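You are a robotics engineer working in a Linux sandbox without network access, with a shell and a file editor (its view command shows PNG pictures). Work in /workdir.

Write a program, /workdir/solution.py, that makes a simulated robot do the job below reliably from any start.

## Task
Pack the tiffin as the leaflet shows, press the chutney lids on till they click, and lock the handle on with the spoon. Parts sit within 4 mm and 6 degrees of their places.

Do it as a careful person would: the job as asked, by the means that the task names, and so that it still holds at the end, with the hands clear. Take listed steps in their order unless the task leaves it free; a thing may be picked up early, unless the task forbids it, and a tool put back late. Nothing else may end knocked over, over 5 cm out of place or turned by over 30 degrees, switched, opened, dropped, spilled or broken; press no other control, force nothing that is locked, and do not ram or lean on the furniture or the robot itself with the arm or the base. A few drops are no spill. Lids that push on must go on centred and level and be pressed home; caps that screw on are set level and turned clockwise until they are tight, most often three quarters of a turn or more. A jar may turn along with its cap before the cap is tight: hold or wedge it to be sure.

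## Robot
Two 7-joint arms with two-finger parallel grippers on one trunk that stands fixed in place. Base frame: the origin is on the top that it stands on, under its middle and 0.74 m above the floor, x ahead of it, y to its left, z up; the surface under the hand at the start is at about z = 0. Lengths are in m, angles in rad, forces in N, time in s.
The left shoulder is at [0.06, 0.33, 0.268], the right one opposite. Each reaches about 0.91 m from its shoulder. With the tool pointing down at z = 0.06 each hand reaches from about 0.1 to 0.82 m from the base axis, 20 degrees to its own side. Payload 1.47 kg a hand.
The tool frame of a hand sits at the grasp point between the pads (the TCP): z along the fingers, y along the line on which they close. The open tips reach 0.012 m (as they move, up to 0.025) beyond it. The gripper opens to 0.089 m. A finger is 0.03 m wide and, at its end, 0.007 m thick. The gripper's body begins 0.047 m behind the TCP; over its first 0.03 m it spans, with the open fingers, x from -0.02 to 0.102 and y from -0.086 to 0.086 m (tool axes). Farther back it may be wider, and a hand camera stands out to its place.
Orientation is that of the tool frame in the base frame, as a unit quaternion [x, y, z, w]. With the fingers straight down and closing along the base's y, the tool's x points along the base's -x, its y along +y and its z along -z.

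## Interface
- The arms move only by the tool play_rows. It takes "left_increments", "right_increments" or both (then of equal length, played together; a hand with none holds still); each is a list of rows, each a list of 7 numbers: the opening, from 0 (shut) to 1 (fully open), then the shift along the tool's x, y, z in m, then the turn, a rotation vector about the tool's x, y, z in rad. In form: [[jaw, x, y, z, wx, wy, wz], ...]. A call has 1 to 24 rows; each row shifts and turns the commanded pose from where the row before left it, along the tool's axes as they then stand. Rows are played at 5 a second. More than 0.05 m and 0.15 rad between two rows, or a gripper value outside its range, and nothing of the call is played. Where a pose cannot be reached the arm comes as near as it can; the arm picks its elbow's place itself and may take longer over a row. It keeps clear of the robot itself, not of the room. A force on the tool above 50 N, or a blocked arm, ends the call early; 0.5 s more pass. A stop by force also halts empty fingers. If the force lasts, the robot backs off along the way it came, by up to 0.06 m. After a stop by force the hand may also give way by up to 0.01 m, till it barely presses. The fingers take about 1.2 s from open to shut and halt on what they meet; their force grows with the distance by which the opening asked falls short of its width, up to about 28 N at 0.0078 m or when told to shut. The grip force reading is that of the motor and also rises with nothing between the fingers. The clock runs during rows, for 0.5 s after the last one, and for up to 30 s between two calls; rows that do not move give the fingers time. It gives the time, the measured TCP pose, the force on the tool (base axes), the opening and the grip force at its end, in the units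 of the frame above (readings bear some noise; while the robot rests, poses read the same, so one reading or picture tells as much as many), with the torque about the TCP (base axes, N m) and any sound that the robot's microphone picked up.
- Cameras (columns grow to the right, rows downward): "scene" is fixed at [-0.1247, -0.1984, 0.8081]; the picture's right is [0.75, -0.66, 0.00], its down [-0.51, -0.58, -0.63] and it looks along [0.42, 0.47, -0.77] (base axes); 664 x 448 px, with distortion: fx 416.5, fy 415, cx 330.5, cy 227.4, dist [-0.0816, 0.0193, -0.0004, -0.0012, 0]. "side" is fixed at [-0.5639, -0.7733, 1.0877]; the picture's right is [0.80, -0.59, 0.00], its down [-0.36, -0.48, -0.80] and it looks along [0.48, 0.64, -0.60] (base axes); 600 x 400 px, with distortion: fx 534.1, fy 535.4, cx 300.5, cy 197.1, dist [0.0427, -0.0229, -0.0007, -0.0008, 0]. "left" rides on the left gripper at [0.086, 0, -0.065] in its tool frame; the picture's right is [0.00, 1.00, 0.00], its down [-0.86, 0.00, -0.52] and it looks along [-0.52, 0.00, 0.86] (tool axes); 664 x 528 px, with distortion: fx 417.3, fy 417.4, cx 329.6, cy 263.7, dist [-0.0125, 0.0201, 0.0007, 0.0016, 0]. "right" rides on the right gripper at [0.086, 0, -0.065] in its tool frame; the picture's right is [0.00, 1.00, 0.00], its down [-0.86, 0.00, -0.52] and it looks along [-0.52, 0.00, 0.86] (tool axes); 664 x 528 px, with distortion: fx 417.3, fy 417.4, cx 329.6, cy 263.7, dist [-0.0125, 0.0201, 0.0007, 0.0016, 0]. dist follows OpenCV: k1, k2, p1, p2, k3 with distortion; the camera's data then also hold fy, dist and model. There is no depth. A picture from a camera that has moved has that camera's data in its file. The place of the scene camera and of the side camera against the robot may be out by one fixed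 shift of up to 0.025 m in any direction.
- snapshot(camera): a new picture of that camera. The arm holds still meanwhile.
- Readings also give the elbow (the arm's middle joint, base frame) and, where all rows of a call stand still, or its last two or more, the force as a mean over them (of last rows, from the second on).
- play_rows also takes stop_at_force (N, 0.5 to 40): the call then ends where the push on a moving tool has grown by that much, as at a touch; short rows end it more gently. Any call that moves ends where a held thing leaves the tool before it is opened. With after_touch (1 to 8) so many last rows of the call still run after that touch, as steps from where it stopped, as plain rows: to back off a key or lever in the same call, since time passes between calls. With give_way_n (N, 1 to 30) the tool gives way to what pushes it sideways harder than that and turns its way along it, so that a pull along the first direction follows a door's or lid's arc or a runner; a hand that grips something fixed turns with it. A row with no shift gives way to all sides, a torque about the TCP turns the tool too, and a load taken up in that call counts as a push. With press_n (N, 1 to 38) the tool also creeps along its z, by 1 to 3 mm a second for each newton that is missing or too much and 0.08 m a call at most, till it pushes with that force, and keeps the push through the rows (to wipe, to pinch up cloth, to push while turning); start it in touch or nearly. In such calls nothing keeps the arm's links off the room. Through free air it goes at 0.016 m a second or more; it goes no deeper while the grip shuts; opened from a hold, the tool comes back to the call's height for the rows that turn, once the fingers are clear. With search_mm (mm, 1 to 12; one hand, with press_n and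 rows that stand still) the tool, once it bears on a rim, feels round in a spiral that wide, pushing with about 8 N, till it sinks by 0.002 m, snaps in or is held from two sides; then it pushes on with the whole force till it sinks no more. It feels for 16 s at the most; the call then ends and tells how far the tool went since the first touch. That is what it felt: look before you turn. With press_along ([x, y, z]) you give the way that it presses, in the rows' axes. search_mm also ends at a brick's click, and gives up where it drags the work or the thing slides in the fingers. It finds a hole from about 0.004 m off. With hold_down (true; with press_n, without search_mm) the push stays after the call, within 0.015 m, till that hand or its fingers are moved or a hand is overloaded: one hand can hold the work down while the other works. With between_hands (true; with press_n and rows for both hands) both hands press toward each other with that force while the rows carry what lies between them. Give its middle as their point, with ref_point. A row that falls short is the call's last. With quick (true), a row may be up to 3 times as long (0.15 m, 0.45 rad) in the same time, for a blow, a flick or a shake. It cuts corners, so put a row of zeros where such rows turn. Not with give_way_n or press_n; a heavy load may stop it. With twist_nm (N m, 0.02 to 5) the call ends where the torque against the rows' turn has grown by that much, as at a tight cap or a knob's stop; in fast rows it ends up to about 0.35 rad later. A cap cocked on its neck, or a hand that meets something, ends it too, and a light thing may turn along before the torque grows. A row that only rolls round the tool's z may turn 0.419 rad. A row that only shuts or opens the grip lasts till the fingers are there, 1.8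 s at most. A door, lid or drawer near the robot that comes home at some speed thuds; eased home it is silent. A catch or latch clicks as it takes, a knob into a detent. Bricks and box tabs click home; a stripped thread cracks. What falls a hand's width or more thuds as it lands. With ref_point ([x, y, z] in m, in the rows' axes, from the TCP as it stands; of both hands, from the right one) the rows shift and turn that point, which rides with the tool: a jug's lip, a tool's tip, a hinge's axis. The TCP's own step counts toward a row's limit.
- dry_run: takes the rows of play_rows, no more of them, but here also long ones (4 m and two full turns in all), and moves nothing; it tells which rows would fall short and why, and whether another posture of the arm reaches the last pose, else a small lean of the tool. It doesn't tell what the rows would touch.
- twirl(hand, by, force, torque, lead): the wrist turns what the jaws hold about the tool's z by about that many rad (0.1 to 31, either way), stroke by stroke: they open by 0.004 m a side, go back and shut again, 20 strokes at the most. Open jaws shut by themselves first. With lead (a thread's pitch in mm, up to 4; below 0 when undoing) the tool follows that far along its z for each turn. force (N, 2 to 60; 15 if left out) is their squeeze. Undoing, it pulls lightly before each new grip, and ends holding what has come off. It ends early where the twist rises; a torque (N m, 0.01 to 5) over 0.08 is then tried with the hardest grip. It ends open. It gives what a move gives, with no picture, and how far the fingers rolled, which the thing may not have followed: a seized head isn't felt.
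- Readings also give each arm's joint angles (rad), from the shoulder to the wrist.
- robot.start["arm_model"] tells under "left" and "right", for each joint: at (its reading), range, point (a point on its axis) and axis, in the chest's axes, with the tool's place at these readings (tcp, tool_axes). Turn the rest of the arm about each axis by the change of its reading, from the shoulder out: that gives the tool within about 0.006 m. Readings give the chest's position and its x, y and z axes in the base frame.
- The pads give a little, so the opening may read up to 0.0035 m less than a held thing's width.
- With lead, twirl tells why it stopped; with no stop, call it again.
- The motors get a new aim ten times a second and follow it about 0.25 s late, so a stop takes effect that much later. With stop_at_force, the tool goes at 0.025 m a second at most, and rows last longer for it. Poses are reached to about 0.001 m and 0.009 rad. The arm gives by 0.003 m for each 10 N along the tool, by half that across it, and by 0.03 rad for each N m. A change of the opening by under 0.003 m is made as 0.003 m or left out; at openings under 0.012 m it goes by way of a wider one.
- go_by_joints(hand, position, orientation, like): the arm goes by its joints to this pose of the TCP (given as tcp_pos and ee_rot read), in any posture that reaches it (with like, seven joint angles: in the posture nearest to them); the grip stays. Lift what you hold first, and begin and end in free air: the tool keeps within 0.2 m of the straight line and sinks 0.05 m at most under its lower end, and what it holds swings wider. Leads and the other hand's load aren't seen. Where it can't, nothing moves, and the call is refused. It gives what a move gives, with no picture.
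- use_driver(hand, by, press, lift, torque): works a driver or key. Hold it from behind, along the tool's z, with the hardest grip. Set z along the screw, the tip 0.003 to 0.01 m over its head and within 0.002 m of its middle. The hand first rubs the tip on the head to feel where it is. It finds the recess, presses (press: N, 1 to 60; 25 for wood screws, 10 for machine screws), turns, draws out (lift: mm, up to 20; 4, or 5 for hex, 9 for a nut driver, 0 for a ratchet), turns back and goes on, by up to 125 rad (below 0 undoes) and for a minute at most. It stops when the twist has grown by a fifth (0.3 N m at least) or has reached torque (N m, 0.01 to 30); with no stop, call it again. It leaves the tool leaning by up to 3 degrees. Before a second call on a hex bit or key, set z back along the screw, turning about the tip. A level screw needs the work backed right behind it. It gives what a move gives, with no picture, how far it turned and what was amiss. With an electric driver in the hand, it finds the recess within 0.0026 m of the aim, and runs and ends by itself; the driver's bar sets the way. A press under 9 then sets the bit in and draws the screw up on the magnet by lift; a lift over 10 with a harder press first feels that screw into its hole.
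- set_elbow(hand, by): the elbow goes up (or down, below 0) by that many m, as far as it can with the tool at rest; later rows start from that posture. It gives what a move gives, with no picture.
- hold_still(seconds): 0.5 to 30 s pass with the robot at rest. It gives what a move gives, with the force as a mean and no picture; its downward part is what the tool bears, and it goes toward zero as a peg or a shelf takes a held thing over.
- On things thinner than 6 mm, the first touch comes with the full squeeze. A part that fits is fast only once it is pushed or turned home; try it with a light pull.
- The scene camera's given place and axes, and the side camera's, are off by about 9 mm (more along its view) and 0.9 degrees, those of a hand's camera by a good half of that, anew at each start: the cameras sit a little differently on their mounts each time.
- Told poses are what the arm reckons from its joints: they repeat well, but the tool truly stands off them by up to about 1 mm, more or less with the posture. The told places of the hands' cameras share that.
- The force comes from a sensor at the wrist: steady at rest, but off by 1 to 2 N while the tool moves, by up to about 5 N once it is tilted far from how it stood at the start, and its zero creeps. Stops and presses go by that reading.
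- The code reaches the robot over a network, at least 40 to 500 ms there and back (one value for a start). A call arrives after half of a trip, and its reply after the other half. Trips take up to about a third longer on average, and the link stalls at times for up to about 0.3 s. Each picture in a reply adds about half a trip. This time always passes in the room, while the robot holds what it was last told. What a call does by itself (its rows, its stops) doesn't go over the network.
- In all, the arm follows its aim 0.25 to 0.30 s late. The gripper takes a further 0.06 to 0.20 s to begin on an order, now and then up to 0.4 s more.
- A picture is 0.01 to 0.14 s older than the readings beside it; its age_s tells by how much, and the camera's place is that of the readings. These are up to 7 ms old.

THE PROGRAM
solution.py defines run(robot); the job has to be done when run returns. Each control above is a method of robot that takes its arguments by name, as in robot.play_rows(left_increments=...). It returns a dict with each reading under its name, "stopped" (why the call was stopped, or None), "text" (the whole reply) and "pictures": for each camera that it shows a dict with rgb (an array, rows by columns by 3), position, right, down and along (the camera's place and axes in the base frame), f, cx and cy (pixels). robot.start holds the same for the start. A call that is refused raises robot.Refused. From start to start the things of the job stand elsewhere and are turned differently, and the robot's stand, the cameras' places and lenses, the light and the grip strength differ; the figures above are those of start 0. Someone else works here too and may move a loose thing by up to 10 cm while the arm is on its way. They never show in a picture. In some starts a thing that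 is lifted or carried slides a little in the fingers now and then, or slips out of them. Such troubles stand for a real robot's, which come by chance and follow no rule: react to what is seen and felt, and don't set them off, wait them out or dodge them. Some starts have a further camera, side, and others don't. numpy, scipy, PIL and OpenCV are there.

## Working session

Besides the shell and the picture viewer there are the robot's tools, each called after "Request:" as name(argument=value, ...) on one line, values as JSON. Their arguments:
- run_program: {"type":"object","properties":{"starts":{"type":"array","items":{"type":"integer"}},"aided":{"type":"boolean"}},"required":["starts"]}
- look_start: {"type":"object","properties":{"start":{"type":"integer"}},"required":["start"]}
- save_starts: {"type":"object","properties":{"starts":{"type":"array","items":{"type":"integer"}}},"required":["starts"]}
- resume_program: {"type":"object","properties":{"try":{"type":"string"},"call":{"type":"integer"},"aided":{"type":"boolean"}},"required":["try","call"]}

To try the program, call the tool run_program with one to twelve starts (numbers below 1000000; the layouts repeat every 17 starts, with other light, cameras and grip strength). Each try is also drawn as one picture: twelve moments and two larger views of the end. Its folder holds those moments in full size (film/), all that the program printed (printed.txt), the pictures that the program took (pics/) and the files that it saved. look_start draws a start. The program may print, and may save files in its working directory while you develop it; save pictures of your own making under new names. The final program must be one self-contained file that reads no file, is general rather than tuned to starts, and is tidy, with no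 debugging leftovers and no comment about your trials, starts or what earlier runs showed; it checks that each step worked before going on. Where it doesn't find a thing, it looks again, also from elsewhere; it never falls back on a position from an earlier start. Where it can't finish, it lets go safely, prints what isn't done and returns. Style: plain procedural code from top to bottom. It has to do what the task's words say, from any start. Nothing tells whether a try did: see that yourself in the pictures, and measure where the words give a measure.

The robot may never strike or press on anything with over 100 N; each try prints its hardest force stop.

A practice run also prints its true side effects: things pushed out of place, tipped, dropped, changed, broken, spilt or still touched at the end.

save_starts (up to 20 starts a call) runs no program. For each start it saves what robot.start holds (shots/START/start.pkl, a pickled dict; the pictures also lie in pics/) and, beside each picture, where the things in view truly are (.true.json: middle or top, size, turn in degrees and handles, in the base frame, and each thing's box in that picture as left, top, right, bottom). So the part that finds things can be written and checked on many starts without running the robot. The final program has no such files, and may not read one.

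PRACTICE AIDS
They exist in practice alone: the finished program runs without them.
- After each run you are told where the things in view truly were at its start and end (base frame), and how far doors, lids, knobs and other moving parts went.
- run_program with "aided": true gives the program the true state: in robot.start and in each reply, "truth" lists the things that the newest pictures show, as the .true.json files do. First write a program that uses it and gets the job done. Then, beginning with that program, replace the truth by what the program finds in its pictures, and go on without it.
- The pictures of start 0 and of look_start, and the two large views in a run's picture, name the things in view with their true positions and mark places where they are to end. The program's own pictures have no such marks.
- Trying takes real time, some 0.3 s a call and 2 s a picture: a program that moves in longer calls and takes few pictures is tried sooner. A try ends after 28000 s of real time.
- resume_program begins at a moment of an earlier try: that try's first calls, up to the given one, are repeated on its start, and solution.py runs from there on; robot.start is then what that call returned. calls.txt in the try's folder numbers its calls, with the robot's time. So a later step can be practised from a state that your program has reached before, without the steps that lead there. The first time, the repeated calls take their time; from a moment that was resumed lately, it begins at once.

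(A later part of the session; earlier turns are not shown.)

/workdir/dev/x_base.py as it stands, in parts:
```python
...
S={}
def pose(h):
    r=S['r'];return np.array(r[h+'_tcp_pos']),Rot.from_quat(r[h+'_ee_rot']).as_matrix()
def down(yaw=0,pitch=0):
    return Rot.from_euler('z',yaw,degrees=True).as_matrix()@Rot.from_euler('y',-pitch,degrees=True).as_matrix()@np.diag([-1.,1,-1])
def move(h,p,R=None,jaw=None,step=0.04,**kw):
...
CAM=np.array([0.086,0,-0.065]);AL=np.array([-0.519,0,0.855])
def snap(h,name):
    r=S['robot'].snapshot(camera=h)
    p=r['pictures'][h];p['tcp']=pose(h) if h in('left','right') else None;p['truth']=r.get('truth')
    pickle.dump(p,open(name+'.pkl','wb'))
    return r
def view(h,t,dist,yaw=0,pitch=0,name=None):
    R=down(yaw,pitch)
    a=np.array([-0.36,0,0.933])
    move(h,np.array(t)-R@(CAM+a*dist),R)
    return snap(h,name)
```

View /workdir/pics/a.png

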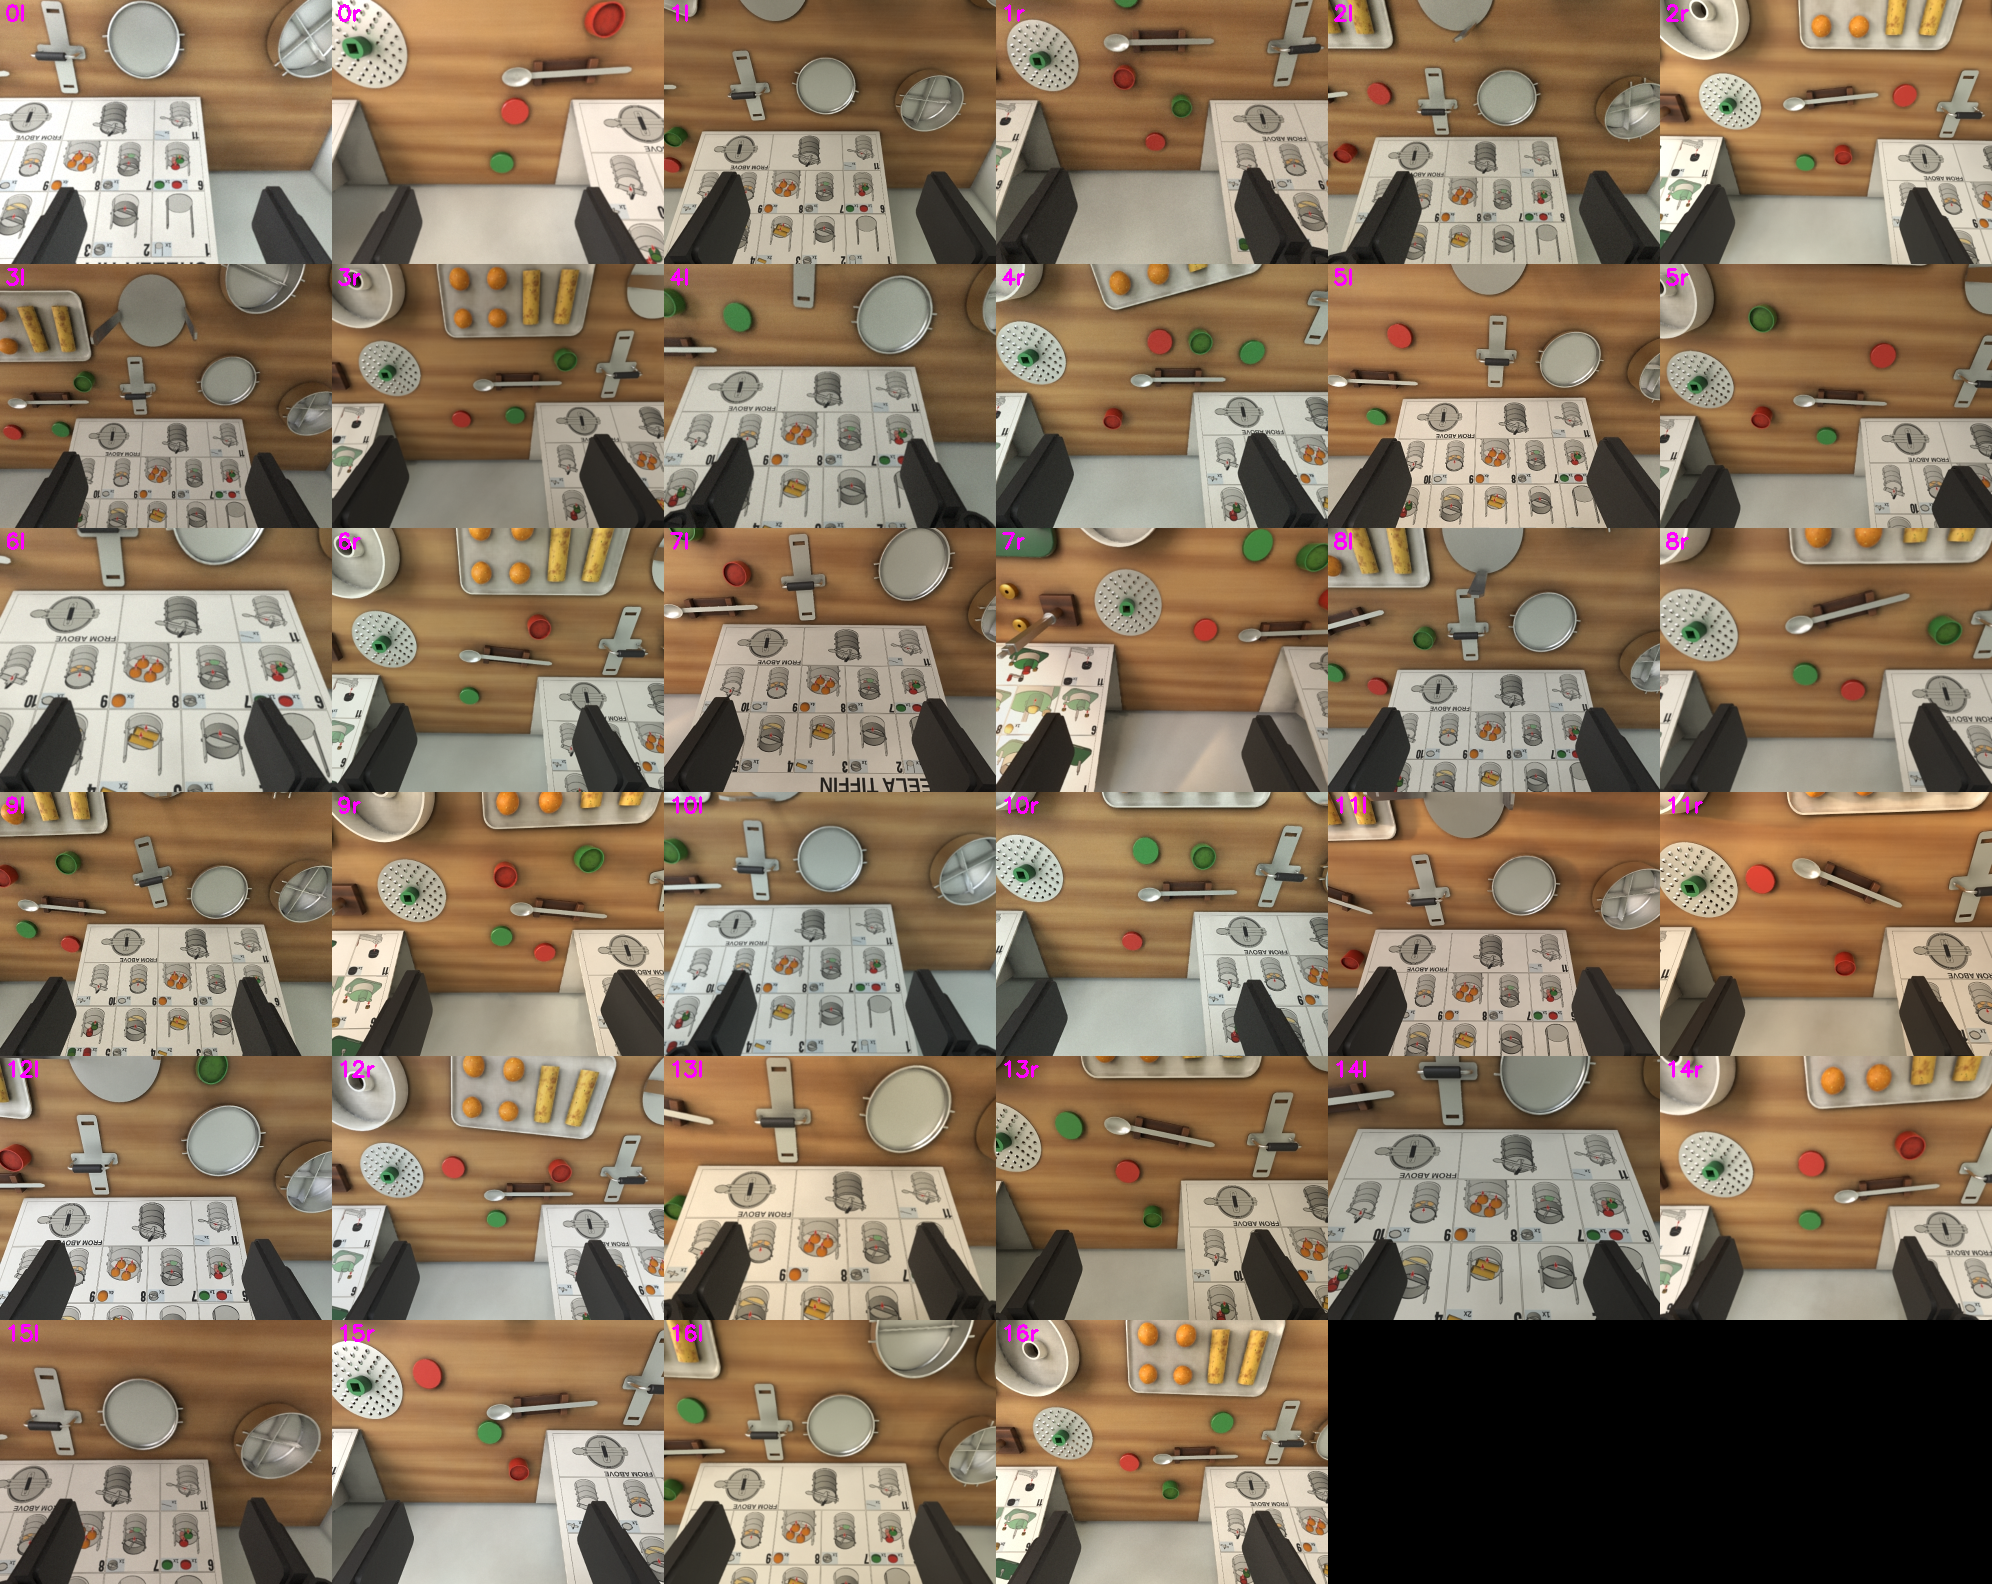

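```bash
cd /workdir; cat dev/x_base.py > solution.py; cat >> solution.py <<'E'
def run(robot):
    S['robot']=robot;S['r']=robot.start
    move('right',[0.3,-0.4,0.35])
    h='left'
    k=0
    for yaw,pitch in [(0,0),(-45,0),(-90,0),(-90,-20),(-45,-25),(0,-25),(45,-20),(45,0),(0,20)]:
        view(h,[0.44,0.08,0.0],0.42,yaw,pitch,f'cal{k}');k+=1
    for j in (0.6,0.3,0.0,1.0):
        move(h,pose(h)[0],jaw=j);robot.hold_still(seconds=1);snap(h,f'jaw{j}')
    move(h,[0.33,0.1,0.33],down())
    view(h,[0.295,0.005,0.1],0.27,0,-20,'car0')
    view(h,[0.295,0.005,0.1],0.27,-90,-20,'car1')
    view(h,[0.295,0.005,0.12],0.27,-90,20,'car2')
    view(h,[0.292,0.067,0.165],0.17,-87,45,'car3')
    view(h,[0.292,0.067,0.165],0.10,-87,50,'car4')
    view(h,[0.292,0.067,0.165],0.14,-45,40,'car5')
    move(h,[0.3,0.15,0.3],down())
    view(h,[0.228,0.185,0.03],0.22,0,-20,'tin0')
    view(h,[0.228,0.185,0.03],0.22,-20,15,'tin1')
    move(h,[0.35,0.25,0.25],down())
    view(h,[0.5,0.365,0.03],0.2,0,-20,'tin2')
    view(h,[0.5,0.365,0.03],0.2,0,20,'tin3')
    view(h,[0.5,0.365,0.03],0.18,0,45,'tin4')
    move(h,[0.4,0.25,0.25],down())
    view(h,[0.436,0.17,0.01],0.2,0,-20,'cov0')
    view(h,[0.436,0.17,0.01],0.17,-30,35,'cov1')
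    move(h,[0.45,0.15,0.3],down())
    move(h,[0.48,0.0,0.3],down(-90))
    view(h,[0.459,-0.034,0.02],0.22,-90,-20,'han0')
    view(h,[0.459,-0.034,0.02],0.2,-90,10,'han1')
    view(h,[0.459,-0.034,0.02],0.18,-90,45,'han2')
    move(h,[0.45,0.1,0.3],down(-90))
    move(h,[0.40,0.15,0.3],down(0))
    h='right'
    k=0
    for yaw,pitch in [(0,0),(45,0),(90,0),(90,-20),(45,-25),(0,-25),(-45,-20),(-45,0),(0,20)]:
        view(h,[0.42,-0.27,0.0],0.38,yaw,pitch,f'rcal{k}');k+=1
    view(h,[0.489,-0.243,0.02],0.22,0,-20,'sp0')
    view(h,[0.489,-0.243,0.02],0.2,0,42,'sp1')
    view(h,[0.436,-0.15,0.02],0.15,70,35,'pot0')
    view(h,[0.436,-0.15,0.02],0.17,70,-10,'pot1')
    move(h,[0.38,-0.25,0.2],down(0))
    view(h,[0.32,-0.26,0.02],0.24,0,-20,'tray0')
    view(h,[0.32,-0.26,0.02],0.2,45,30,'tray1')
    move(h,[0.40,-0.2,0.3],down(90))
    view(h,[0.38,0.15,0.40],0.36,90,60,'g0')
    move('left',[0.40,0.15,0.3],down(-90));snap(h,'g1');print(pose('left'))
    move('left',[0.40,0.15,0.3],jaw=0.4);robot.hold_still(seconds=1);snap(h,'g2')
    move('left',[0.40,0.15,0.3],down(0));move('left',[0.40,0.15,0.3],down(90));snap(h,'g3');print(pose('left'))
    move('left',[0.40,0.15,0.3],jaw=0.0);robot.hold_still(seconds=1);snap(h,'g4')
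    print(S['r']['text'])
E
```

```text
(no output)
```

Request:
run_program(starts=[3], aided=true)

```text
start 3: the program ran to its end; ended at 119 s after 116 calls; force stops 0; side effects: pressed on wallx+ with the arm or base; picture: runs/003_start3/film.png
truly, at the start (base frame, m): tiffin carrier middle [0.295, 0.005, 0.09], turned -87.0 degrees; two-part tiffin tin middle [0.228, 0.185, 0.025], turned 71.0 degrees; two-part tiffin tin middle [0.217, 0.373, 0.025], turned 118.0 degrees; four-part tiffin tin middle [0.5, 0.365, 0.025], turned -94.0 degrees; shallow tiffin cover middle [0.436, 0.17, 0.009], turned -79.0 degrees; carrying handle middle [0.459, -0.034, 0.025], turned 2.0 degrees; locking spoon middle [0.489, -0.243, 0.019], turned -89.0 degrees; cheela roll middle [0.322, -0.167, 0.015], turned -1.0 degrees; cheela roll middle [0.323, -0.227, 0.015], turned 4.0 degrees; laddu middle [0.293, -0.287, 0.019], turned 91.0 degrees; laddu middle [0.293, -0.349, 0.019], turned 161.0 degrees; laddu middle [0.355, -0.286, 0.019], turned -129.0 degrees; laddu middle [0.355, -0.348, 0.019], turned -59.0 degrees; mint chutney pot middle [0.436, -0.15, 0.014], turned 88.0 degrees; tomato chutney pot middle [0.085, -0.205, 0.014], turned -88.0 degrees; chutney pot lid middle [0.582, -0.243, 0.005], turned -152.0 degrees
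truly, at the end (base frame, m): tiffin carrier middle [0.295, 0.005, 0.09], turned -87.0 degrees; two-part tiffin tin middle [0.228, 0.185, 0.025], turned 71.0 degrees; two-part tiffin tin middle [0.217, 0.373, 0.025], turned 118.0 degrees; four-part tiffin tin middle [0.5, 0.365, 0.025], turned -94.0 degrees; shallow tiffin cover middle [0.436, 0.17, 0.009], turned -79.0 degrees; carrying handle middle [0.459, -0.034, 0.025], turned 2.0 degrees; locking spoon middle [0.489, -0.243, 0.019], turned -89.0 degrees; cheela roll middle [0.322, -0.167, 0.015], turned -1.0 degrees; cheela roll middle [0.323, -0.227, 0.015], turned 4.0 degrees; laddu middle [0.293, -0.287, 0.019], turned 91.0 degrees; laddu middle [0.293, -0.349, 0.019], turned 161.0 degrees; laddu middle [0.355, -0.286, 0.019], turned -129.0 degrees; laddu middle [0.355, -0.348, 0.019], turned -59.0 degrees; mint chutney pot middle [0.436, -0.15, 0.014], turned 88.0 degrees; tomato chutney pot middle [0.085, -0.205, 0.014], turned -88.0 degrees; chutney pot lid middle [0.582, -0.243, 0.005], turned -152.0 degrees
STOP stopped in row 2 (left hand): the arm was blocked (upper arm on something outside); the commanded pose is now the measured one
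short right [ 0.4 -0.2  0.3] [ 0.2908 -0.2905  0.1393]
STOP stopped in row 4 (left hand): the arm was blocked (upper arm on something outside); the commanded pose is now the measured one
short left [0.4  0.15 0.3 ] [0.4055 0.1178 0.2934]
(array([0.4055, 0.1178, 0.2934]), array([[-0.8052396 ,  0.59290818,  0.00700481],
       [ 0.59282818,  0.8052576 , -0.01072123],
       [-0.01199738, -0.00448052, -0.99991799]]))
STOP stopped in row 1 (left hand): the arm was blocked (upper arm on something outside); the commanded pose is now the measured one
short left [0.4  0.15 0.3 ] [0.4027 0.1177 0.293 ]
STOP stopped in row 3 (left hand): the arm was blocked (upper arm on something outside); the commanded pose is now the measured one
short left [0.4  0.15 0.3 ] [0.4016 0.121  0.2947]
STOP stopped in row 2 (left hand): the arm was blocked (upper arm on something outside); the commanded pose is now the measured one
short left [0.4  0.15 0.3 ] [0.3999 0.1186 0.2938]
(array([0.3999, 0.1186, 0.2938]), array([[-0.86900567,  0.4948004 ,  0.00130715],
       [ 0.49476043,  0.8689637 , -0.01068701],
       [-0.0064238 , -0.00864035, -0.99994204]]))
STOP stopped in row 1 (left hand): the arm was blocked (upper arm on something outside); the commanded pose is now the measured one
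short left [0.4  0.15 0.3 ] [0.3995 0.1286 0.2956]
time_s: 117.0
left_tcp_pos: [0.3995, 0.1286, 0.2956]
left_ee_rot: [0.259, 0.966, -0.004, 0.003]
left_ft_force: [-0.1, 0.2, 0.2]
left_torque: [-0.03, -0.01, 0.01]
left_grip_width: 0.0
left_grasp_force: 16.5
left_joint angles: [2.705, -1.689, -0.703, 1.988, -1.274, 2.395, -2.037]
left_elbow: [0.342, 0.424, 0.2729]
right_tcp_pos: [0.3804, -0.1055, 0.4972]
right_ee_rot: [-0.613, 0.613, 0.353, 0.352]
right_ft_force: [0.2, -0.2, 0.4]
right_torque: [-0.02, -0.01, 0.02]
right_grip_width: 0.0887
right_grasp_force: 0.0
right_joint angles: [2.293, 0.01, -2.276, 1.635, -2.089, -1.529, -1.611]
right_elbow: [0.1098, -0.3271, 0.5609]
left joints allow a turn about the tool's z of: [1.047, -5.934]
the left upper arm leant on something, up to 80 N
chest position: [-0.0, -0.0001, 0.268]
chest axes: [[1.0, 0.0, 0.0], [0.0, 1.0, 0.0], [0.0, 0.0, 1.0]]
hardest press of base, trunk or arm so far: 238 N
stops so far: 27
stopped in row 1 (left hand): the arm was blocked (upper arm on something outside); the commanded pose is now the measured one
```

View /workdir/runs/003_start3/film.png

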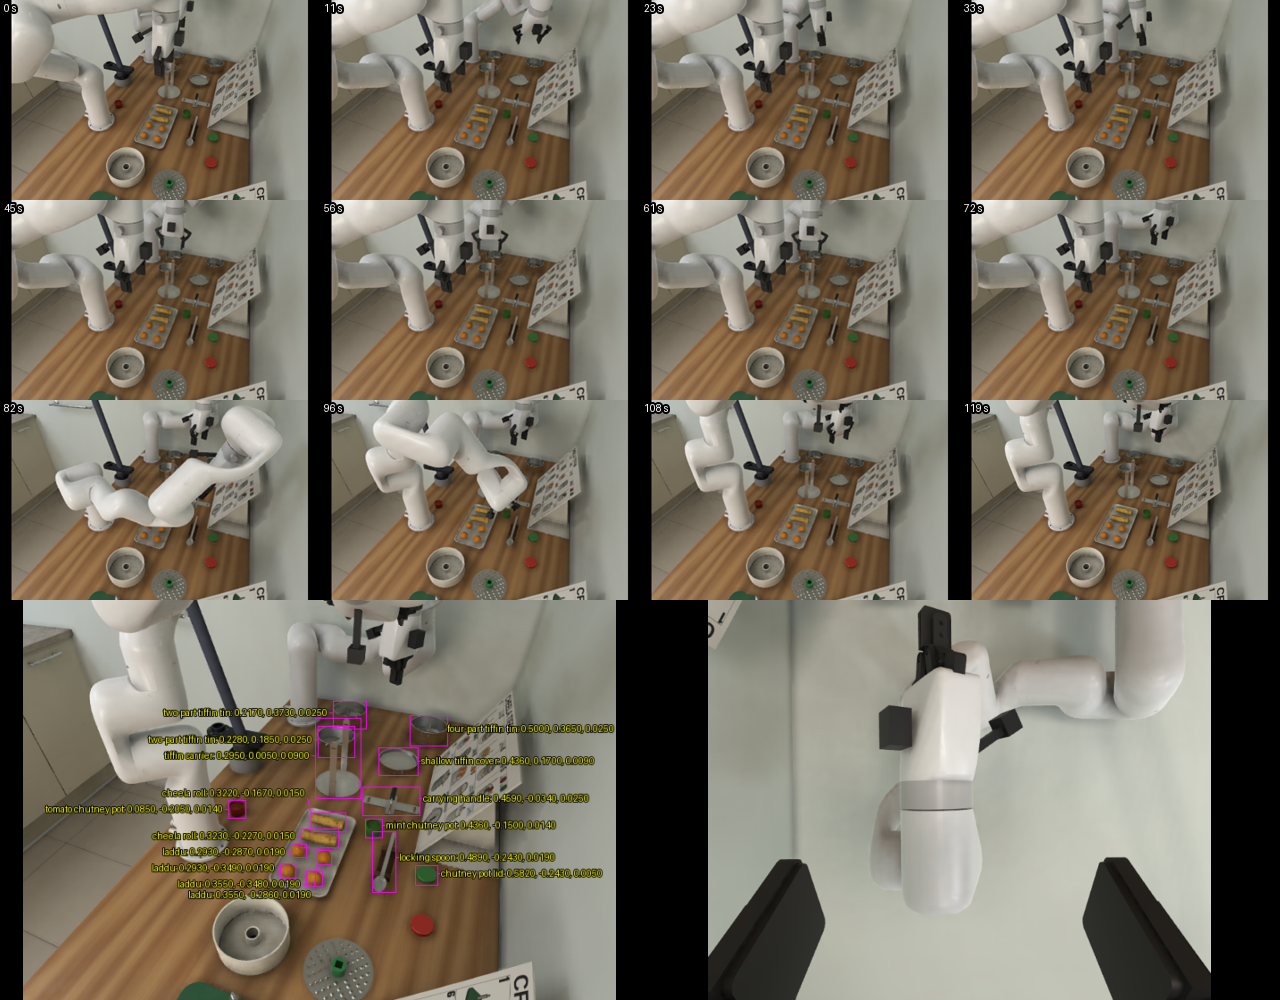

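```bash
cd /workdir/runs/003_start3; head -30 printed.txt | cut -c1-220; cat calls.txt | grep -v 'play_rows$' | grep -v 'snapshot$' | head -10|cut -c1-200
```

```text
STOP stopped in row 6 (left hand): the arm was blocked; the commanded pose is now the measured one
STOP stopped in row 2 (left hand): the arm was blocked; the commanded pose is now the measured one
short left [0.44    0.1452  0.32686] [0.3953 0.1239 0.3274]
short left [0.44       0.02947525 0.32944764] [0.4312 0.0466 0.3297]
short left [0.49589378 0.02410622 0.32379047] [0.4606 0.0371 0.3256]
short left [0.51904574 0.08       0.32379047] [0.4688 0.0436 0.3253]
STOP stopped in row 13 (left hand): the arm was blocked (forearm on something outside); the commanded pose is now the measured one
short left [0.47572639 0.11572639 0.32944764] [0.4743 0.109  0.33  ]
STOP stopped in row 5 (left hand): the arm was blocked; the commanded pose is now the measured one
short left [0.26693934 0.08       0.28484822] [0.3324 0.0428 0.3083]
STOP stopped in row 3 (left hand): the arm was blocked (forearm on something outside); the commanded pose is now the measured one
short left [0.33 0.1  0.33] [0.3317 0.0422 0.3134]
short left [ 0.295      -0.04840243  0.27946857] [ 0.3013 -0.0402  0.2784]
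STOP stopped in row 5 (left hand): the arm was blocked (upper arm on something outside); the commanded pose is now the measured one
short left [0.295      0.07945154 0.29180732] [0.2964 0.0123 0.2832]
STOP stopped in row 2 (left hand): the arm was blocked (upper arm on something outside); the commanded pose is now the measured one
short left [0.28945354 0.11558934 0.24872851] [0.297  0.0037 0.2795]
STOP stopped in row 2 (left hand): the arm was blocked (upper arm on something outside); the commanded pose is now the measured one
short left [0.29254745 0.05655401 0.22149311] [ 0.297  -0.0067  0.2737]
STOP stopped in row 2 (left hand): the arm was blocked (upper arm on something outside); the commanded pose is now the measured one
short left [0.28145807 0.07754193 0.23815108] [ 0.2959 -0.0155  0.2699]
STOP stopped in row 3 (left hand): the arm was blocked (upper arm on something outside); the commanded pose is now the measured one
short left [0.3  0.15 0.3 ] [0.2888 0.0008 0.2732]
STOP stopped in row 2 (left hand): the arm was blocked (upper arm on something outside); the commanded pose is now the measured one
short left [0.28236166 0.185      0.15947555] [0.287  0.003  0.2719]
STOP stopped in row 2 (left hand): the arm was blocked (upper arm on something outside); the commanded pose is now the measured one
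short left [0.2000595  0.19516951 0.16724073] [0.286  0.0029 0.2707]
STOP stopped in row 2 (left hand): the arm was blocked (upper arm on something outside); the commanded pose is now the measured one
short left [0.35 0.25 0.25] [0.2848 0.0035 0.27  ]
STOP stopped in row 2 (left hand): the arm was blocked (upper arm on something outside); the commanded pose is now the measured one
21 24.4 s hold_still
24 27.7 s hold_still
27 31.0 s hold_still
30 34.8 s hold_still
109 111.9 s hold_still
115 118.6 s hold_still
```

```bash
cd /workdir; cat > t5.py <<'E'
import pickle,numpy as np
from scipy.spatial.transform import Rotation as Rot
np.set_printoptions(precision=4,suppress=True,linewidth=150)
def fk(m,q):
    T=np.eye(4);out=[]
    for i in range(7):
        a=np.array(m['axis'][i]);a/=np.linalg.norm(a);p=np.array(m['point'][i])
        out.append((T[:3,:3]@p+T[:3,3],T[:3,:3]@a))
        R=Rot.from_rotvec(a*(q[i]-m['at'][i])).as_matrix()
        D=np.eye(4);D[:3,:3]=R;D[:3,3]=p-R@p;T=T@D
    return out,T[:3,:3]@m['tcp']+T[:3,3],T[:3,:3]@np.array(m['tool_axes']).T
for s in range(17):
    st=pickle.load(open(f'shots/{s}/start.pkl','rb'))
    print(s,st['left_joint angles'],st['right_joint angles'])
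    if s in(0,3):
      for h in('left','right'):
        o,p,R=fk(st['arm_model'][h],np.zeros(7))
        for a,b in o:print('    ',a,b)
        print(p,R.ravel())
E
python3 t5.py; cd runs/003_start3;python3 -c "
import pickle,cv2,numpy as np
L=lambda n:pickle.load(open(n+'.pkl','rb'))['rgb'][::-1,::-1,::-1]
N=['g0','g3','g4','sp0','sp1','pot0','pot1','tray0','tray1']
cv2.imwrite('/workdir/pics/b.png',np.vstack([np.hstack([L(n) for n in N[i:i+3]]) for i in (0,3,6)]))
"
```

```text
0 [-0.941, -0.251, 0.435, 1.979, 0.106, 1.391, 2.606] [0.606, 0.223, 0.143, 1.677, -0.033, 1.244, -2.386]
     [0.06 0.33 0.  ] [ 0.  0. -1.]
     [0.06 0.33 0.  ] [0.0001 1.     0.    ]
     [0.06   0.33   0.2931] [ 0. -0. -1.]
     [0.1126 0.33   0.293 ] [0. 1. 0.]
     [0.0351 0.33   0.6355] [ 0. -0. -1.]
     [0.0351 0.33   0.6355] [0. 1. 0.]
     [-0.0409  0.33    0.7325] [ 0.  0. -1.]
[-0.0409  0.33    0.8823] [-1. -0. -0.  0. -1. -0. -0. -0.  1.]
     [ 0.06 -0.33  0.  ] [0. 0. 1.]
     [ 0.06 -0.33  0.  ] [0.0001 1.     0.    ]
     [ 0.06  -0.33   0.293] [-0. -0.  1.]
     [ 0.1125 -0.33    0.293 ] [-0.  1. -0.]
     [ 0.035  -0.33    0.6355] [-0.      0.0001  1.    ]
     [ 0.035  -0.33    0.6355] [-0.0002  1.     -0.0001]
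     [-0.0411 -0.33    0.7325] [0.0001 0.     1.    ]
[-0.0411 -0.33    0.8823] [-1.      0.0001  0.0001 -0.0001 -1.      0.      0.0001  0.      1.    ]
1 [-0.812, -0.592, 0.398, 2.136, 0.22, 1.562, 2.662] [0.464, 0.152, 0.248, 1.552, -0.038, 1.443, -2.428]
2 [1.11, -0.75, -0.62, 2.189, -0.408, 1.6, -2.524] [1.065, -0.375, -0.38, 2.049, -0.138, 1.443, -2.417]
3 [0.775, -0.278, 0.068, 1.934, 0.021, 1.484, -2.302] [1.269, -0.89, -0.674, 2.18, -0.511, 1.709, -2.416]
     [0.06 0.33 0.  ] [ 0.  0. -1.]
     [0.06 0.33 0.  ] [0. 1. 0.]
     [0.06  0.33  0.293] [ 0.  0. -1.]
     [0.1125 0.33   0.293 ] [-0.  1. -0.]
     [0.035  0.3301 0.6356] [ 0.0001 -0.0001 -1.    ]
     [0.035  0.3301 0.6356] [-0.      1.     -0.0001]
     [-0.041   0.33    0.7325] [ 0. -0. -1.]
[-0.041   0.33    0.8823] [-1.      0.0001 -0.     -0.0001 -1.      0.     -0.      0.      1.    ]
     [ 0.06 -0.33  0.  ] [0. 0. 1.]
     [ 0.06 -0.33  0.  ] [-0.0001  1.      0.    ]
     [ 0.0601 -0.33    0.293 ] [0.0001 0.     1.    ]
     [ 0.1126 -0.33    0.293 ] [ 0.  1. -0.]
     [ 0.0351 -0.33    0.6356] [-0.      0.0001  1.    ]
     [ 0.0351 -0.33    0.6356] [ 0.      1.     -0.0001]
     [-0.0408 -0.33    0.7326] [0.0001 0.     1.    ]
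[-0.0407 -0.33    0.8824] [-1.      0.      0.0001 -0.     -1.      0.      0.0001  0.      1.    ]
4 [0.695, -0.243, -0.243, 2.084, -0.061, 1.293, -2.667] [1.073, -0.562, -0.433, 2.224, -0.227, 1.442, -2.41]
5 [1.059, -0.363, -0.374, 2.016, -0.131, 1.468, -2.421] [1.044, -0.531, -0.405, 2.203, -0.202, 1.435, -2.428]
6 [0.058, 0.396, 0.606, 1.487, -0.229, 1.33, -2.459] [1.232, -0.894, -0.707, 2.297, -0.534, 1.597, -2.417]
7 [0.461, 0.099, 0.204, 1.578, -0.023, 1.466, -2.471] [-1.248, -0.424, 0.742, 2.019, 0.284, 1.452, 2.553]
8 [1.061, -0.377, -0.38, 2.079, -0.14, 1.415, -2.417] [1.391, -0.56, -0.876, 2.267, -0.44, 1.285, -2.412]
9 [0.738, -0.236, -0.072, 1.897, -0.016, 1.478, -2.471] [1.306, -0.716, -0.761, 2.222, -0.475, 1.494, -2.421]
10 [-0.937, -0.487, 0.469, 2.133, 0.215, 1.452, 2.601] [0.82, 0.145, 0.087, 1.573, -0.012, 1.426, -2.234]
11 [1.059, -0.353, -0.38, 2.087, -0.129, 1.386, -2.414] [1.449, -0.693, -1.007, 2.222, -0.581, 1.375, -2.447]
12 [0.642, -0.442, -0.298, 2.276, -0.131, 1.292, -2.733] [1.066, -0.476, -0.412, 2.171, -0.187, 1.415, -2.417]
13 [1.339, -0.41, -0.824, 2.206, -0.316, 1.237, -2.482] [0.777, -0.253, -0.112, 2.103, -0.033, 1.29, -2.466]
14 [0.201, 0.33, 0.459, 1.485, -0.15, 1.36, -2.471] [1.152, -0.831, -0.852, 2.337, -0.593, 1.454, -2.571]
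15 [-0.695, -0.356, 0.353, 2.271, 0.129, 1.21, 2.731] [0.51, 0.162, 0.204, 1.641, -0.031, 1.342, -2.421]
16 [0.806, -0.201, -0.113, 2.047, -0.023, 1.293, -2.438] [1.272, -0.948, -0.665, 2.204, -0.536, 1.738, -2.402]
```

View /workdir/pics/b.png

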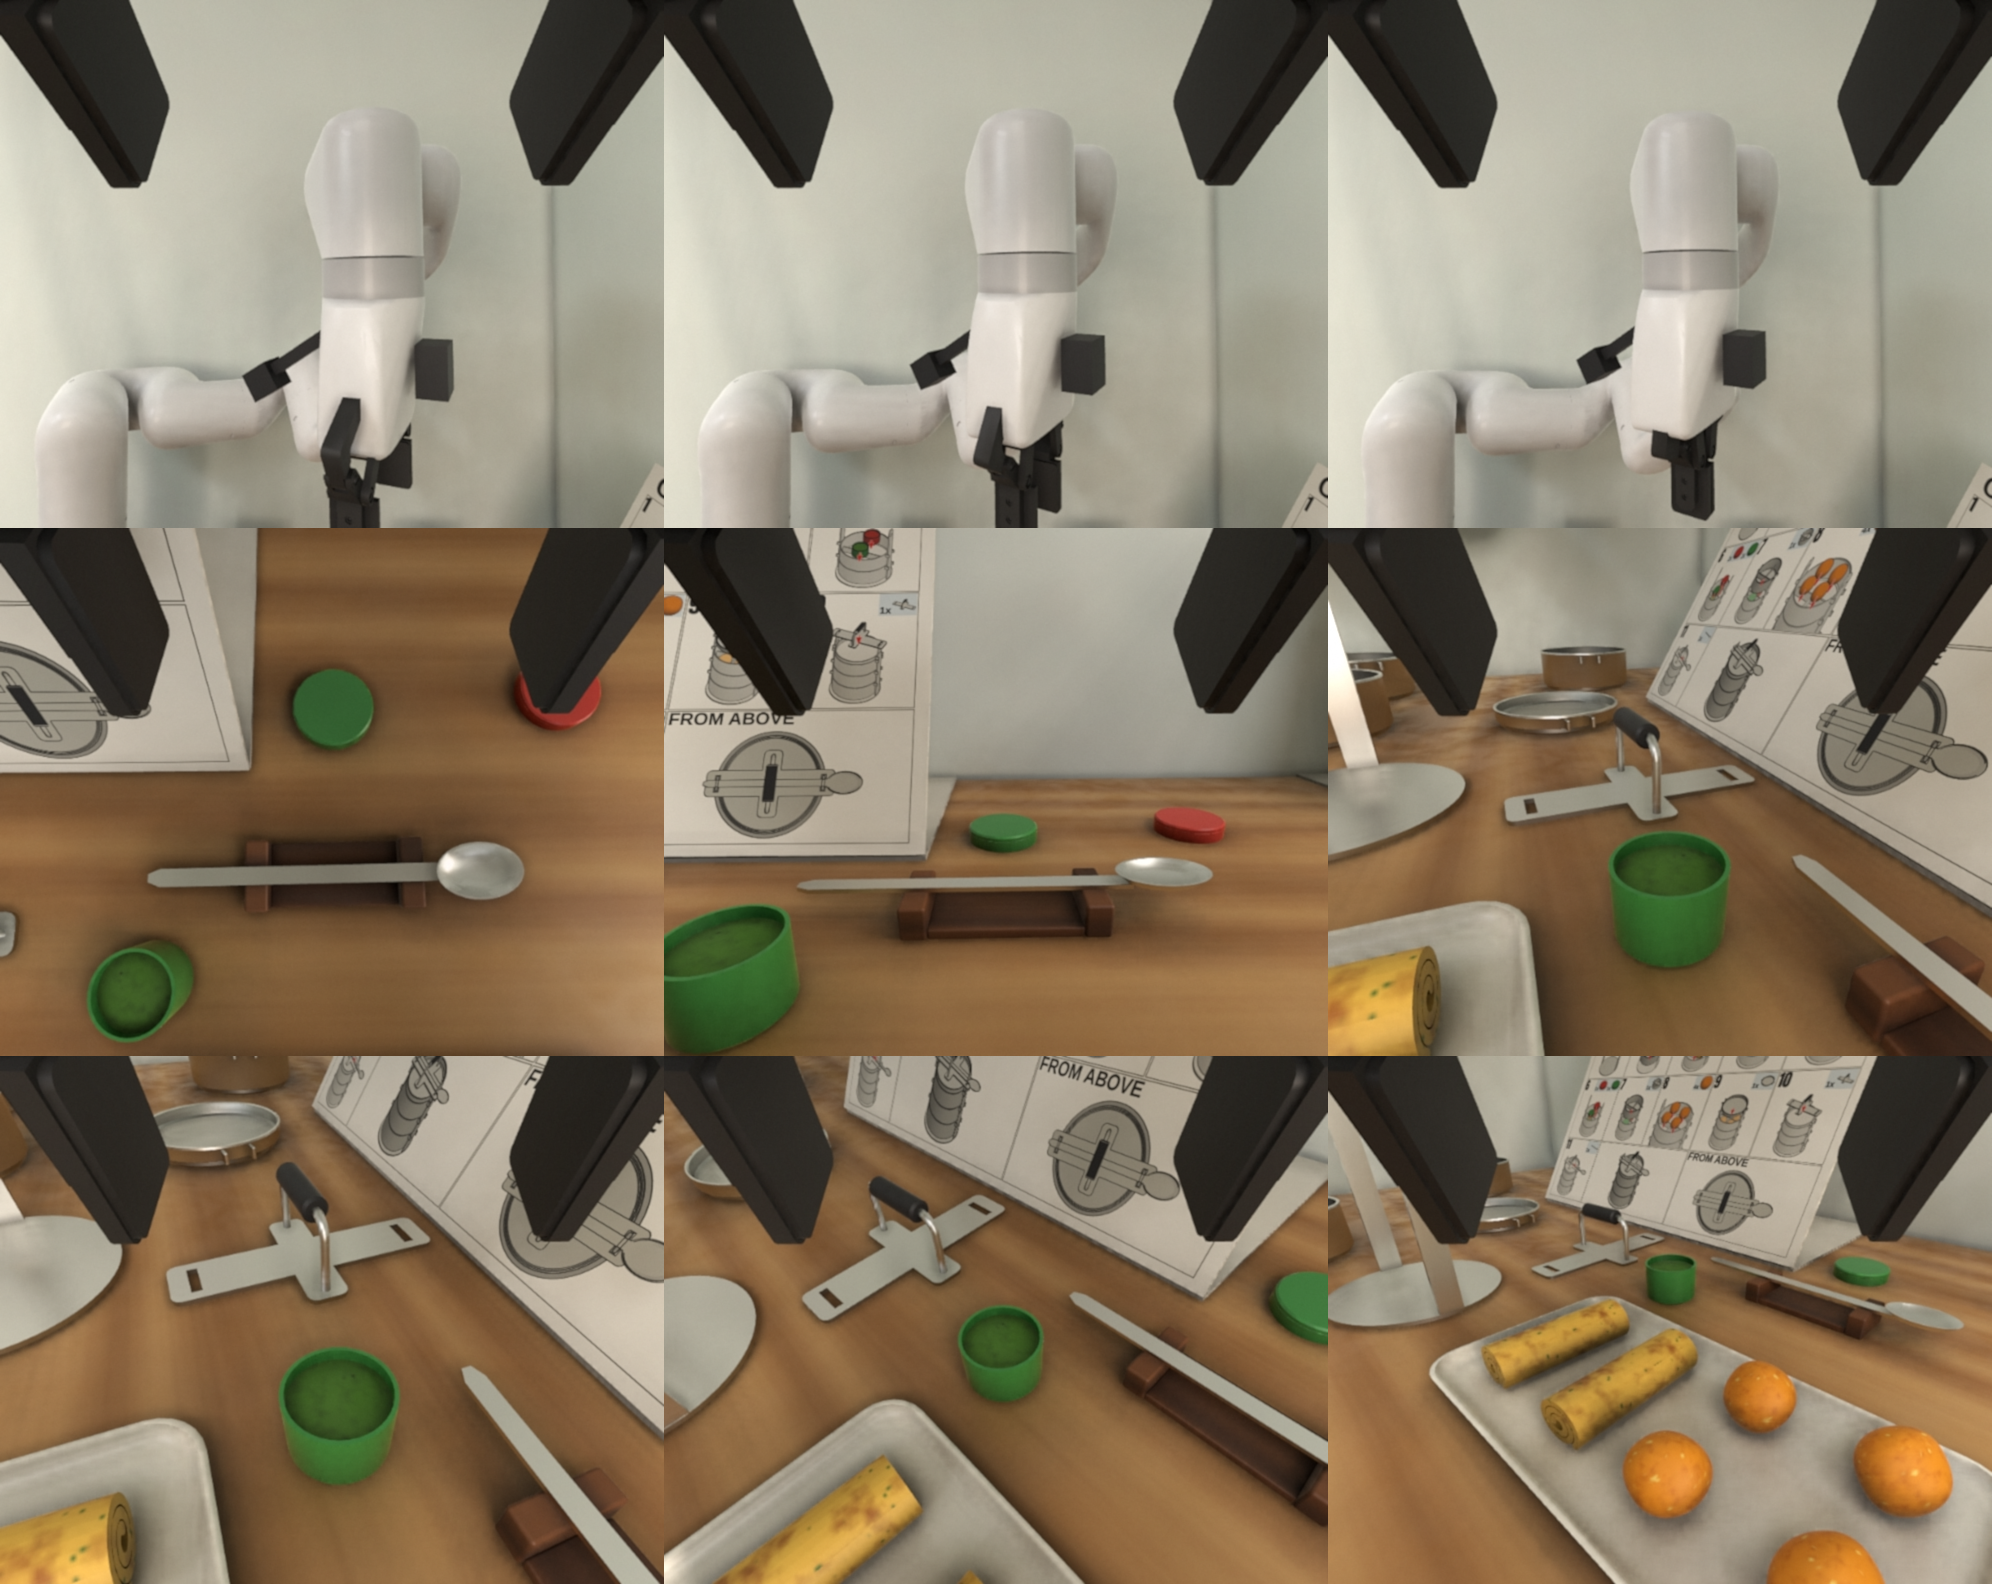

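```bash
cd /workdir; cat > dev/x_kin.py <<'E'
SHOULDER={'left':np.array([0.06,0.33,0.268]),'right':np.array([0.06,-0.33,0.268])}
LINKS=np.array([(0,0,0),(0,0,0),(0,0,0),(0.0525,0,0.293),(-0.0775,0,0.3425),(0,0,0),(-0.076,0,0.097)])
def rz(a):
    c,s=np.cos(a),np.sin(a);return np.array([[c,-s,0],[s,c,0],[0,0,1]])
def ry(a):
    c,s=np.cos(a),np.sin(a);return np.array([[c,0,s],[0,1,0],[-s,0,c]])
def frames(h,q):
    sg=-1 if h=='left' else 1
    p=SHOULDER[h];R=np.eye(3);out=[]
    for i in range(7):
        p=p+R@LINKS[i];R=R@(ry(q[i]) if i%2 else rz(sg*q[i]));out.append((p,R))
    out.append((p+R[:,2]*0.1498,R@np.diag([-1.,-1,1])))
    return out
def ik(h,p,R,q3=0.):
    sg=-1 if h=='left' else 1
    w=p-0.2468*R[:,2]-SHOULDER[h]
    az=np.arctan2(w[1],w[0])
    x=rz(-az)@R[:,0]
    q=np.array([sg*az-q3,-0.2,q3,2.0,0,1.34,-sg*np.arctan2(x[1],x[0])])
    for it in range(100):
        F=frames(h,q)
        e=np.r_[p-F[7][0],0.3*Rot.from_matrix(R@F[7][1].T).as_rotvec()]
        if np.linalg.norm(e)<1e-5:break
        J=np.zeros((6,7))
        for i in (0,1,3,4,5,6):
            a=F[i][1][:,1] if i%2 else sg*F[i][1][:,2]
            J[:,i]=np.r_[np.cross(a,F[7][0]-F[i][0]),0.3*a]
        d=J.T@np.linalg.solve(J@J.T+1e-4*np.eye(6),e);q=q+d/max(1,abs(d).max()/0.3)
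    q[6]=(q[6]+np.pi)%(2*np.pi)-np.pi
    return q
def go(h,p,R,q3=0.):
    p=np.array(p,float);q=ik(h,p,R,q3)
    if abs(q[6])>2.95 or q[3]>3.1: print('skip',h,p,q);return False
    try:
        S['r']=S['robot'].go_by_joints(hand=h,position=p.tolist(),orientation=Rot.from_matrix(R).as_quat().tolist(),like=q.tolist())
    except S['robot'].Refused as e:
        print('refused',h,p.round(3),q.round(2),e);return False
    r=S['r']
    print('go',h,r['time_s'],q.round(2),(r[h+'_joint angles']-q).round(3),((pose(h)[0]-p)*1000).round(1),r['stopped'])
    return True
def gview(h,t,dist,yaw=0,pitch=0,name=None,q3=0.):
    R=down(yaw,pitch)
    a=np.array([-0.36,0,0.933])
    if go(h,np.array(t)-R@(CAM+a*dist),R,q3): snap(h,name)
np.set_printoptions(precision=4,suppress=True,linewidth=170)
E
cat dev/x_base.py dev/x_kin.py > solution.py; cat >> solution.py <<'E'
def run(robot):
    S['robot']=robot;S['r']=robot.start
    h='right'
    J=lambda:print('   ',S['r']['time_s'],pose(h)[0],S['r'][h+'_joint angles'])
    go(h,[0.35,-0.2,0.35],down(100));print(S['r']['text'])
    for yaw,q3 in [(180,0),(180,0.6),(90,0),(45,0),(-20,0),(-60,-0.5)]:
        go(h,[0.35,-0.2,0.35],down(yaw),q3)
        for z in (0.345,0.25,0.15,0.25,0.35):
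            move(h,[0.35,-0.2,z],down(yaw));J()
        robot.hold_still(seconds=3)
        move(h,[0.35,-0.2,z],down(yaw));J()
    go(h,[0.35,-0.2,0.35],down(60))
    go(h,[0.35,-0.2,0.35],down(180))
    for p in ([0.35,0.0,0.35],[0.35,0.2,0.3],[0.2,0.0,0.3],[0.2,-0.15,0.25],[0.35,-0.2,0.35]):
        move(h,p,down(180));J()
    print(robot.dry_run(right_increments=[[1,0,0,0.1,0,0,0],[1,0,0,0,0,0,3.3]]))
    print(robot.dry_run(right_increments=[[1,0,0,0.1,0,0,0]]))
    go(h,[0.62,-0.2,0.35],down(180))
    go(h,[0.35,-0.2,0.35],down(180))
E
```

```text
(no output)
```

Request:
run_program(starts=[0], aided=true)

```text
start 0: the program ran to its end; ended at 125 s after 60 calls; force stops 1, the hardest at 104 N; side effects: none; picture: runs/004_start0/film.png
truly, at the start (base frame, m): tiffin carrier middle [0.254, 0.364, 0.09], turned -90.0 degrees; two-part tiffin tin middle [0.098, 0.518, 0.025], turned 175.0 degrees; two-part tiffin tin middle [0.176, 0.673, 0.025], turned -169.0 degrees; four-part tiffin tin middle [0.386, 0.739, 0.025], turned 137.0 degrees; shallow tiffin cover middle [0.396, 0.47, 0.009], turned -89.0 degrees; carrying handle middle [0.411, 0.322, 0.025], turned -2.0 degrees; locking spoon middle [0.45, 0.132, 0.019], turned -87.0 degrees; cheela roll middle [0.236, 0.238, 0.015], turned -4.0 degrees; cheela roll middle [0.233, 0.179, 0.015], turned 1.0 degrees; laddu middle [0.2, 0.121, 0.019], turned 88.0 degrees; laddu middle [0.197, 0.059, 0.019], turned 158.0 degrees; laddu middle [0.262, 0.118, 0.019], turned -132.0 degrees; laddu middle [0.259, 0.056, 0.019], turned -62.0 degrees; mint chutney pot middle [0.125, -0.072, 0.014], turned -137.0 degrees; tomato chutney pot middle [0.381, 0.171, 0.014], turned 24.0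 degrees; chutney pot lid middle [0.628, 0.04, 0.005], turned 91.0 degrees
truly, at the end (base frame, m): tiffin carrier middle [0.254, 0.364, 0.09], turned -90.0 degrees; two-part tiffin tin middle [0.098, 0.518, 0.025], turned 175.0 degrees; two-part tiffin tin middle [0.176, 0.673, 0.025], turned -169.0 degrees; four-part tiffin tin middle [0.386, 0.739, 0.025], turned 137.0 degrees; shallow tiffin cover middle [0.396, 0.47, 0.009], turned -89.0 degrees; carrying handle middle [0.411, 0.322, 0.025], turned -2.0 degrees; locking spoon middle [0.45, 0.132, 0.019], turned -87.0 degrees; cheela roll middle [0.236, 0.238, 0.015], turned -4.0 degrees; cheela roll middle [0.233, 0.179, 0.015], turned 1.0 degrees; laddu middle [0.2, 0.121, 0.019], turned 88.0 degrees; laddu middle [0.197, 0.059, 0.019], turned 158.0 degrees; laddu middle [0.262, 0.118, 0.019], turned -132.0 degrees; laddu middle [0.259, 0.056, 0.019], turned -62.0 degrees; mint chutney pot middle [0.125, -0.072, 0.014], turned -137.0 degrees; tomato chutney pot middle [0.381, 0.171, 0.014], turned 24.0 degrees; chutney pot lid middle [0.628, 0.04, 0.005], turned 91.0 degrees
6, 0.12, 0.05], 'yaw': 175.0, 'tilt': 0, 'foot_top_z': [0.0, 0.05]}, {'name': 'two-part tiffin tin', 'centre': [0.176, 0.673, 0.025], 'size': [0.136, 0.12, 0.05], 'yaw': -169.0, 'tilt': 0, 'foot_top_z': [0.0, 0.05]}, {'name': 'four-part tiffin tin', 'centre': [0.386, 0.739, 0.025], 'size': [0.136, 0.12, 0.05], 'yaw': 137.0, 'tilt': 0, 'foot_top_z': [0.0, 0.05]}, {'name': 'shallow tiffin cover', 'centre': [0.396, 0.47, 0.009], 'size': [0.136, 0.12, 0.018], 'yaw': -89.0, 'tilt': 0, 'foot_top_z': [0.0, 0.018]}, {'name': 'carrying handle', 'centre': [0.411, 0.322, 0.025], 'size': [0.152, 0.082, 0.049], 'yaw': -2.0, 'tilt': 0, 'foot_top_z':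 [0.0, 0.049]}, {'name': 'locking spoon', 'centre': [0.45, 0.132, 0.019], 'size': [0.188, 0.028, 0.006], 'yaw': -87.0, 'tilt': 0, 'foot_top_z': [0.016, 0.023]}, {'name': 'cheela roll', 'centre': [0.236, 0.238, 0.015], 'size': [0.084, 0.028, 0.022], 'yaw': -4.0, 'tilt': 0, 'foot_top_z': [0.004, 0.026]}, {'name': 'cheela roll', 'centre': [0.233, 0.179, 0.015], 'size': [0.084, 0.028, 0.022], 'yaw': 1.0, 'tilt': 0, 'foot_top_z': [0.004, 0.026]}, {'name': 'laddu', 'centre': [0.2, 0.121, 0.019], 'size': [0.033, 0.033, 0.031], 'yaw': 88.0, 'tilt': 0, 'foot_top_z': [0.004, 0.035]}, {'name': 'laddu', 'centre': [0.197, 0.059, 0.019], 'size': [0.033, 0.033, 0.031], 'yaw': 158.0, 'tilt': 0, 'foot_top_z': [0.004, 0.035]}, {'name': 'laddu', 'centre': [0.262, 0.118, 0.019], 'size': [0.033, 0.033, 0.031], 'yaw': -132.0, 'tilt': 0, 'foot_top_z': [0.004, 0.035]}, {'name': 'laddu', 'centre': [0.259, 0.056, 0.019], 'size': [0.033, 0.033, 0.031], 'yaw': -62.0, 'tilt': 0, 'foot_top_z': [0.004, 0.035]}, {'name': 'mint chutney pot', 'centre': [0.125, -0.072, 0.014], 'size': [0.04, 0.04, 0.028], 'yaw': -137.0, 'tilt': 0, 'foot_top_z': [0.0, 0.028]}, {'name': 'tomato chutney pot', 'centre': [0.381, 0.171, 0.014], 'size': [0.04, 0.04, 0.028], 'yaw': 24.0, 'tilt': 0, 'foot_top_z': [0.0, 0.028]}, {'name': 'chutney pot lid', 'centre': [0.628, 0.04, 0.005], 'size': [0.046, 0.046, 0.01], 'yaw': 91.0, 'tilt': 0, 'foot_top_z': [0.0, 0.011]}], 'pictures': {}}
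go right 123.1 [0.23 0.37 0.   1.2  0.   1.56 0.23] [ 0.041 -0.098 -0.012  0.105 -0.009 -0.005  0.032] [-28.3   7.4  11.1] stopped (right hand): the force on the tool passed its limit at 104 N (the readings are from after the stop); the commanded pose is now the measured one
go right 125.2 [ 0.42 -0.54  0.    2.19  0.    1.49  0.42] [-0.021 -0.005  0.016  0.003  0.007 -0.002 -0.009] [-0.3  0.2 -0.1] None
```

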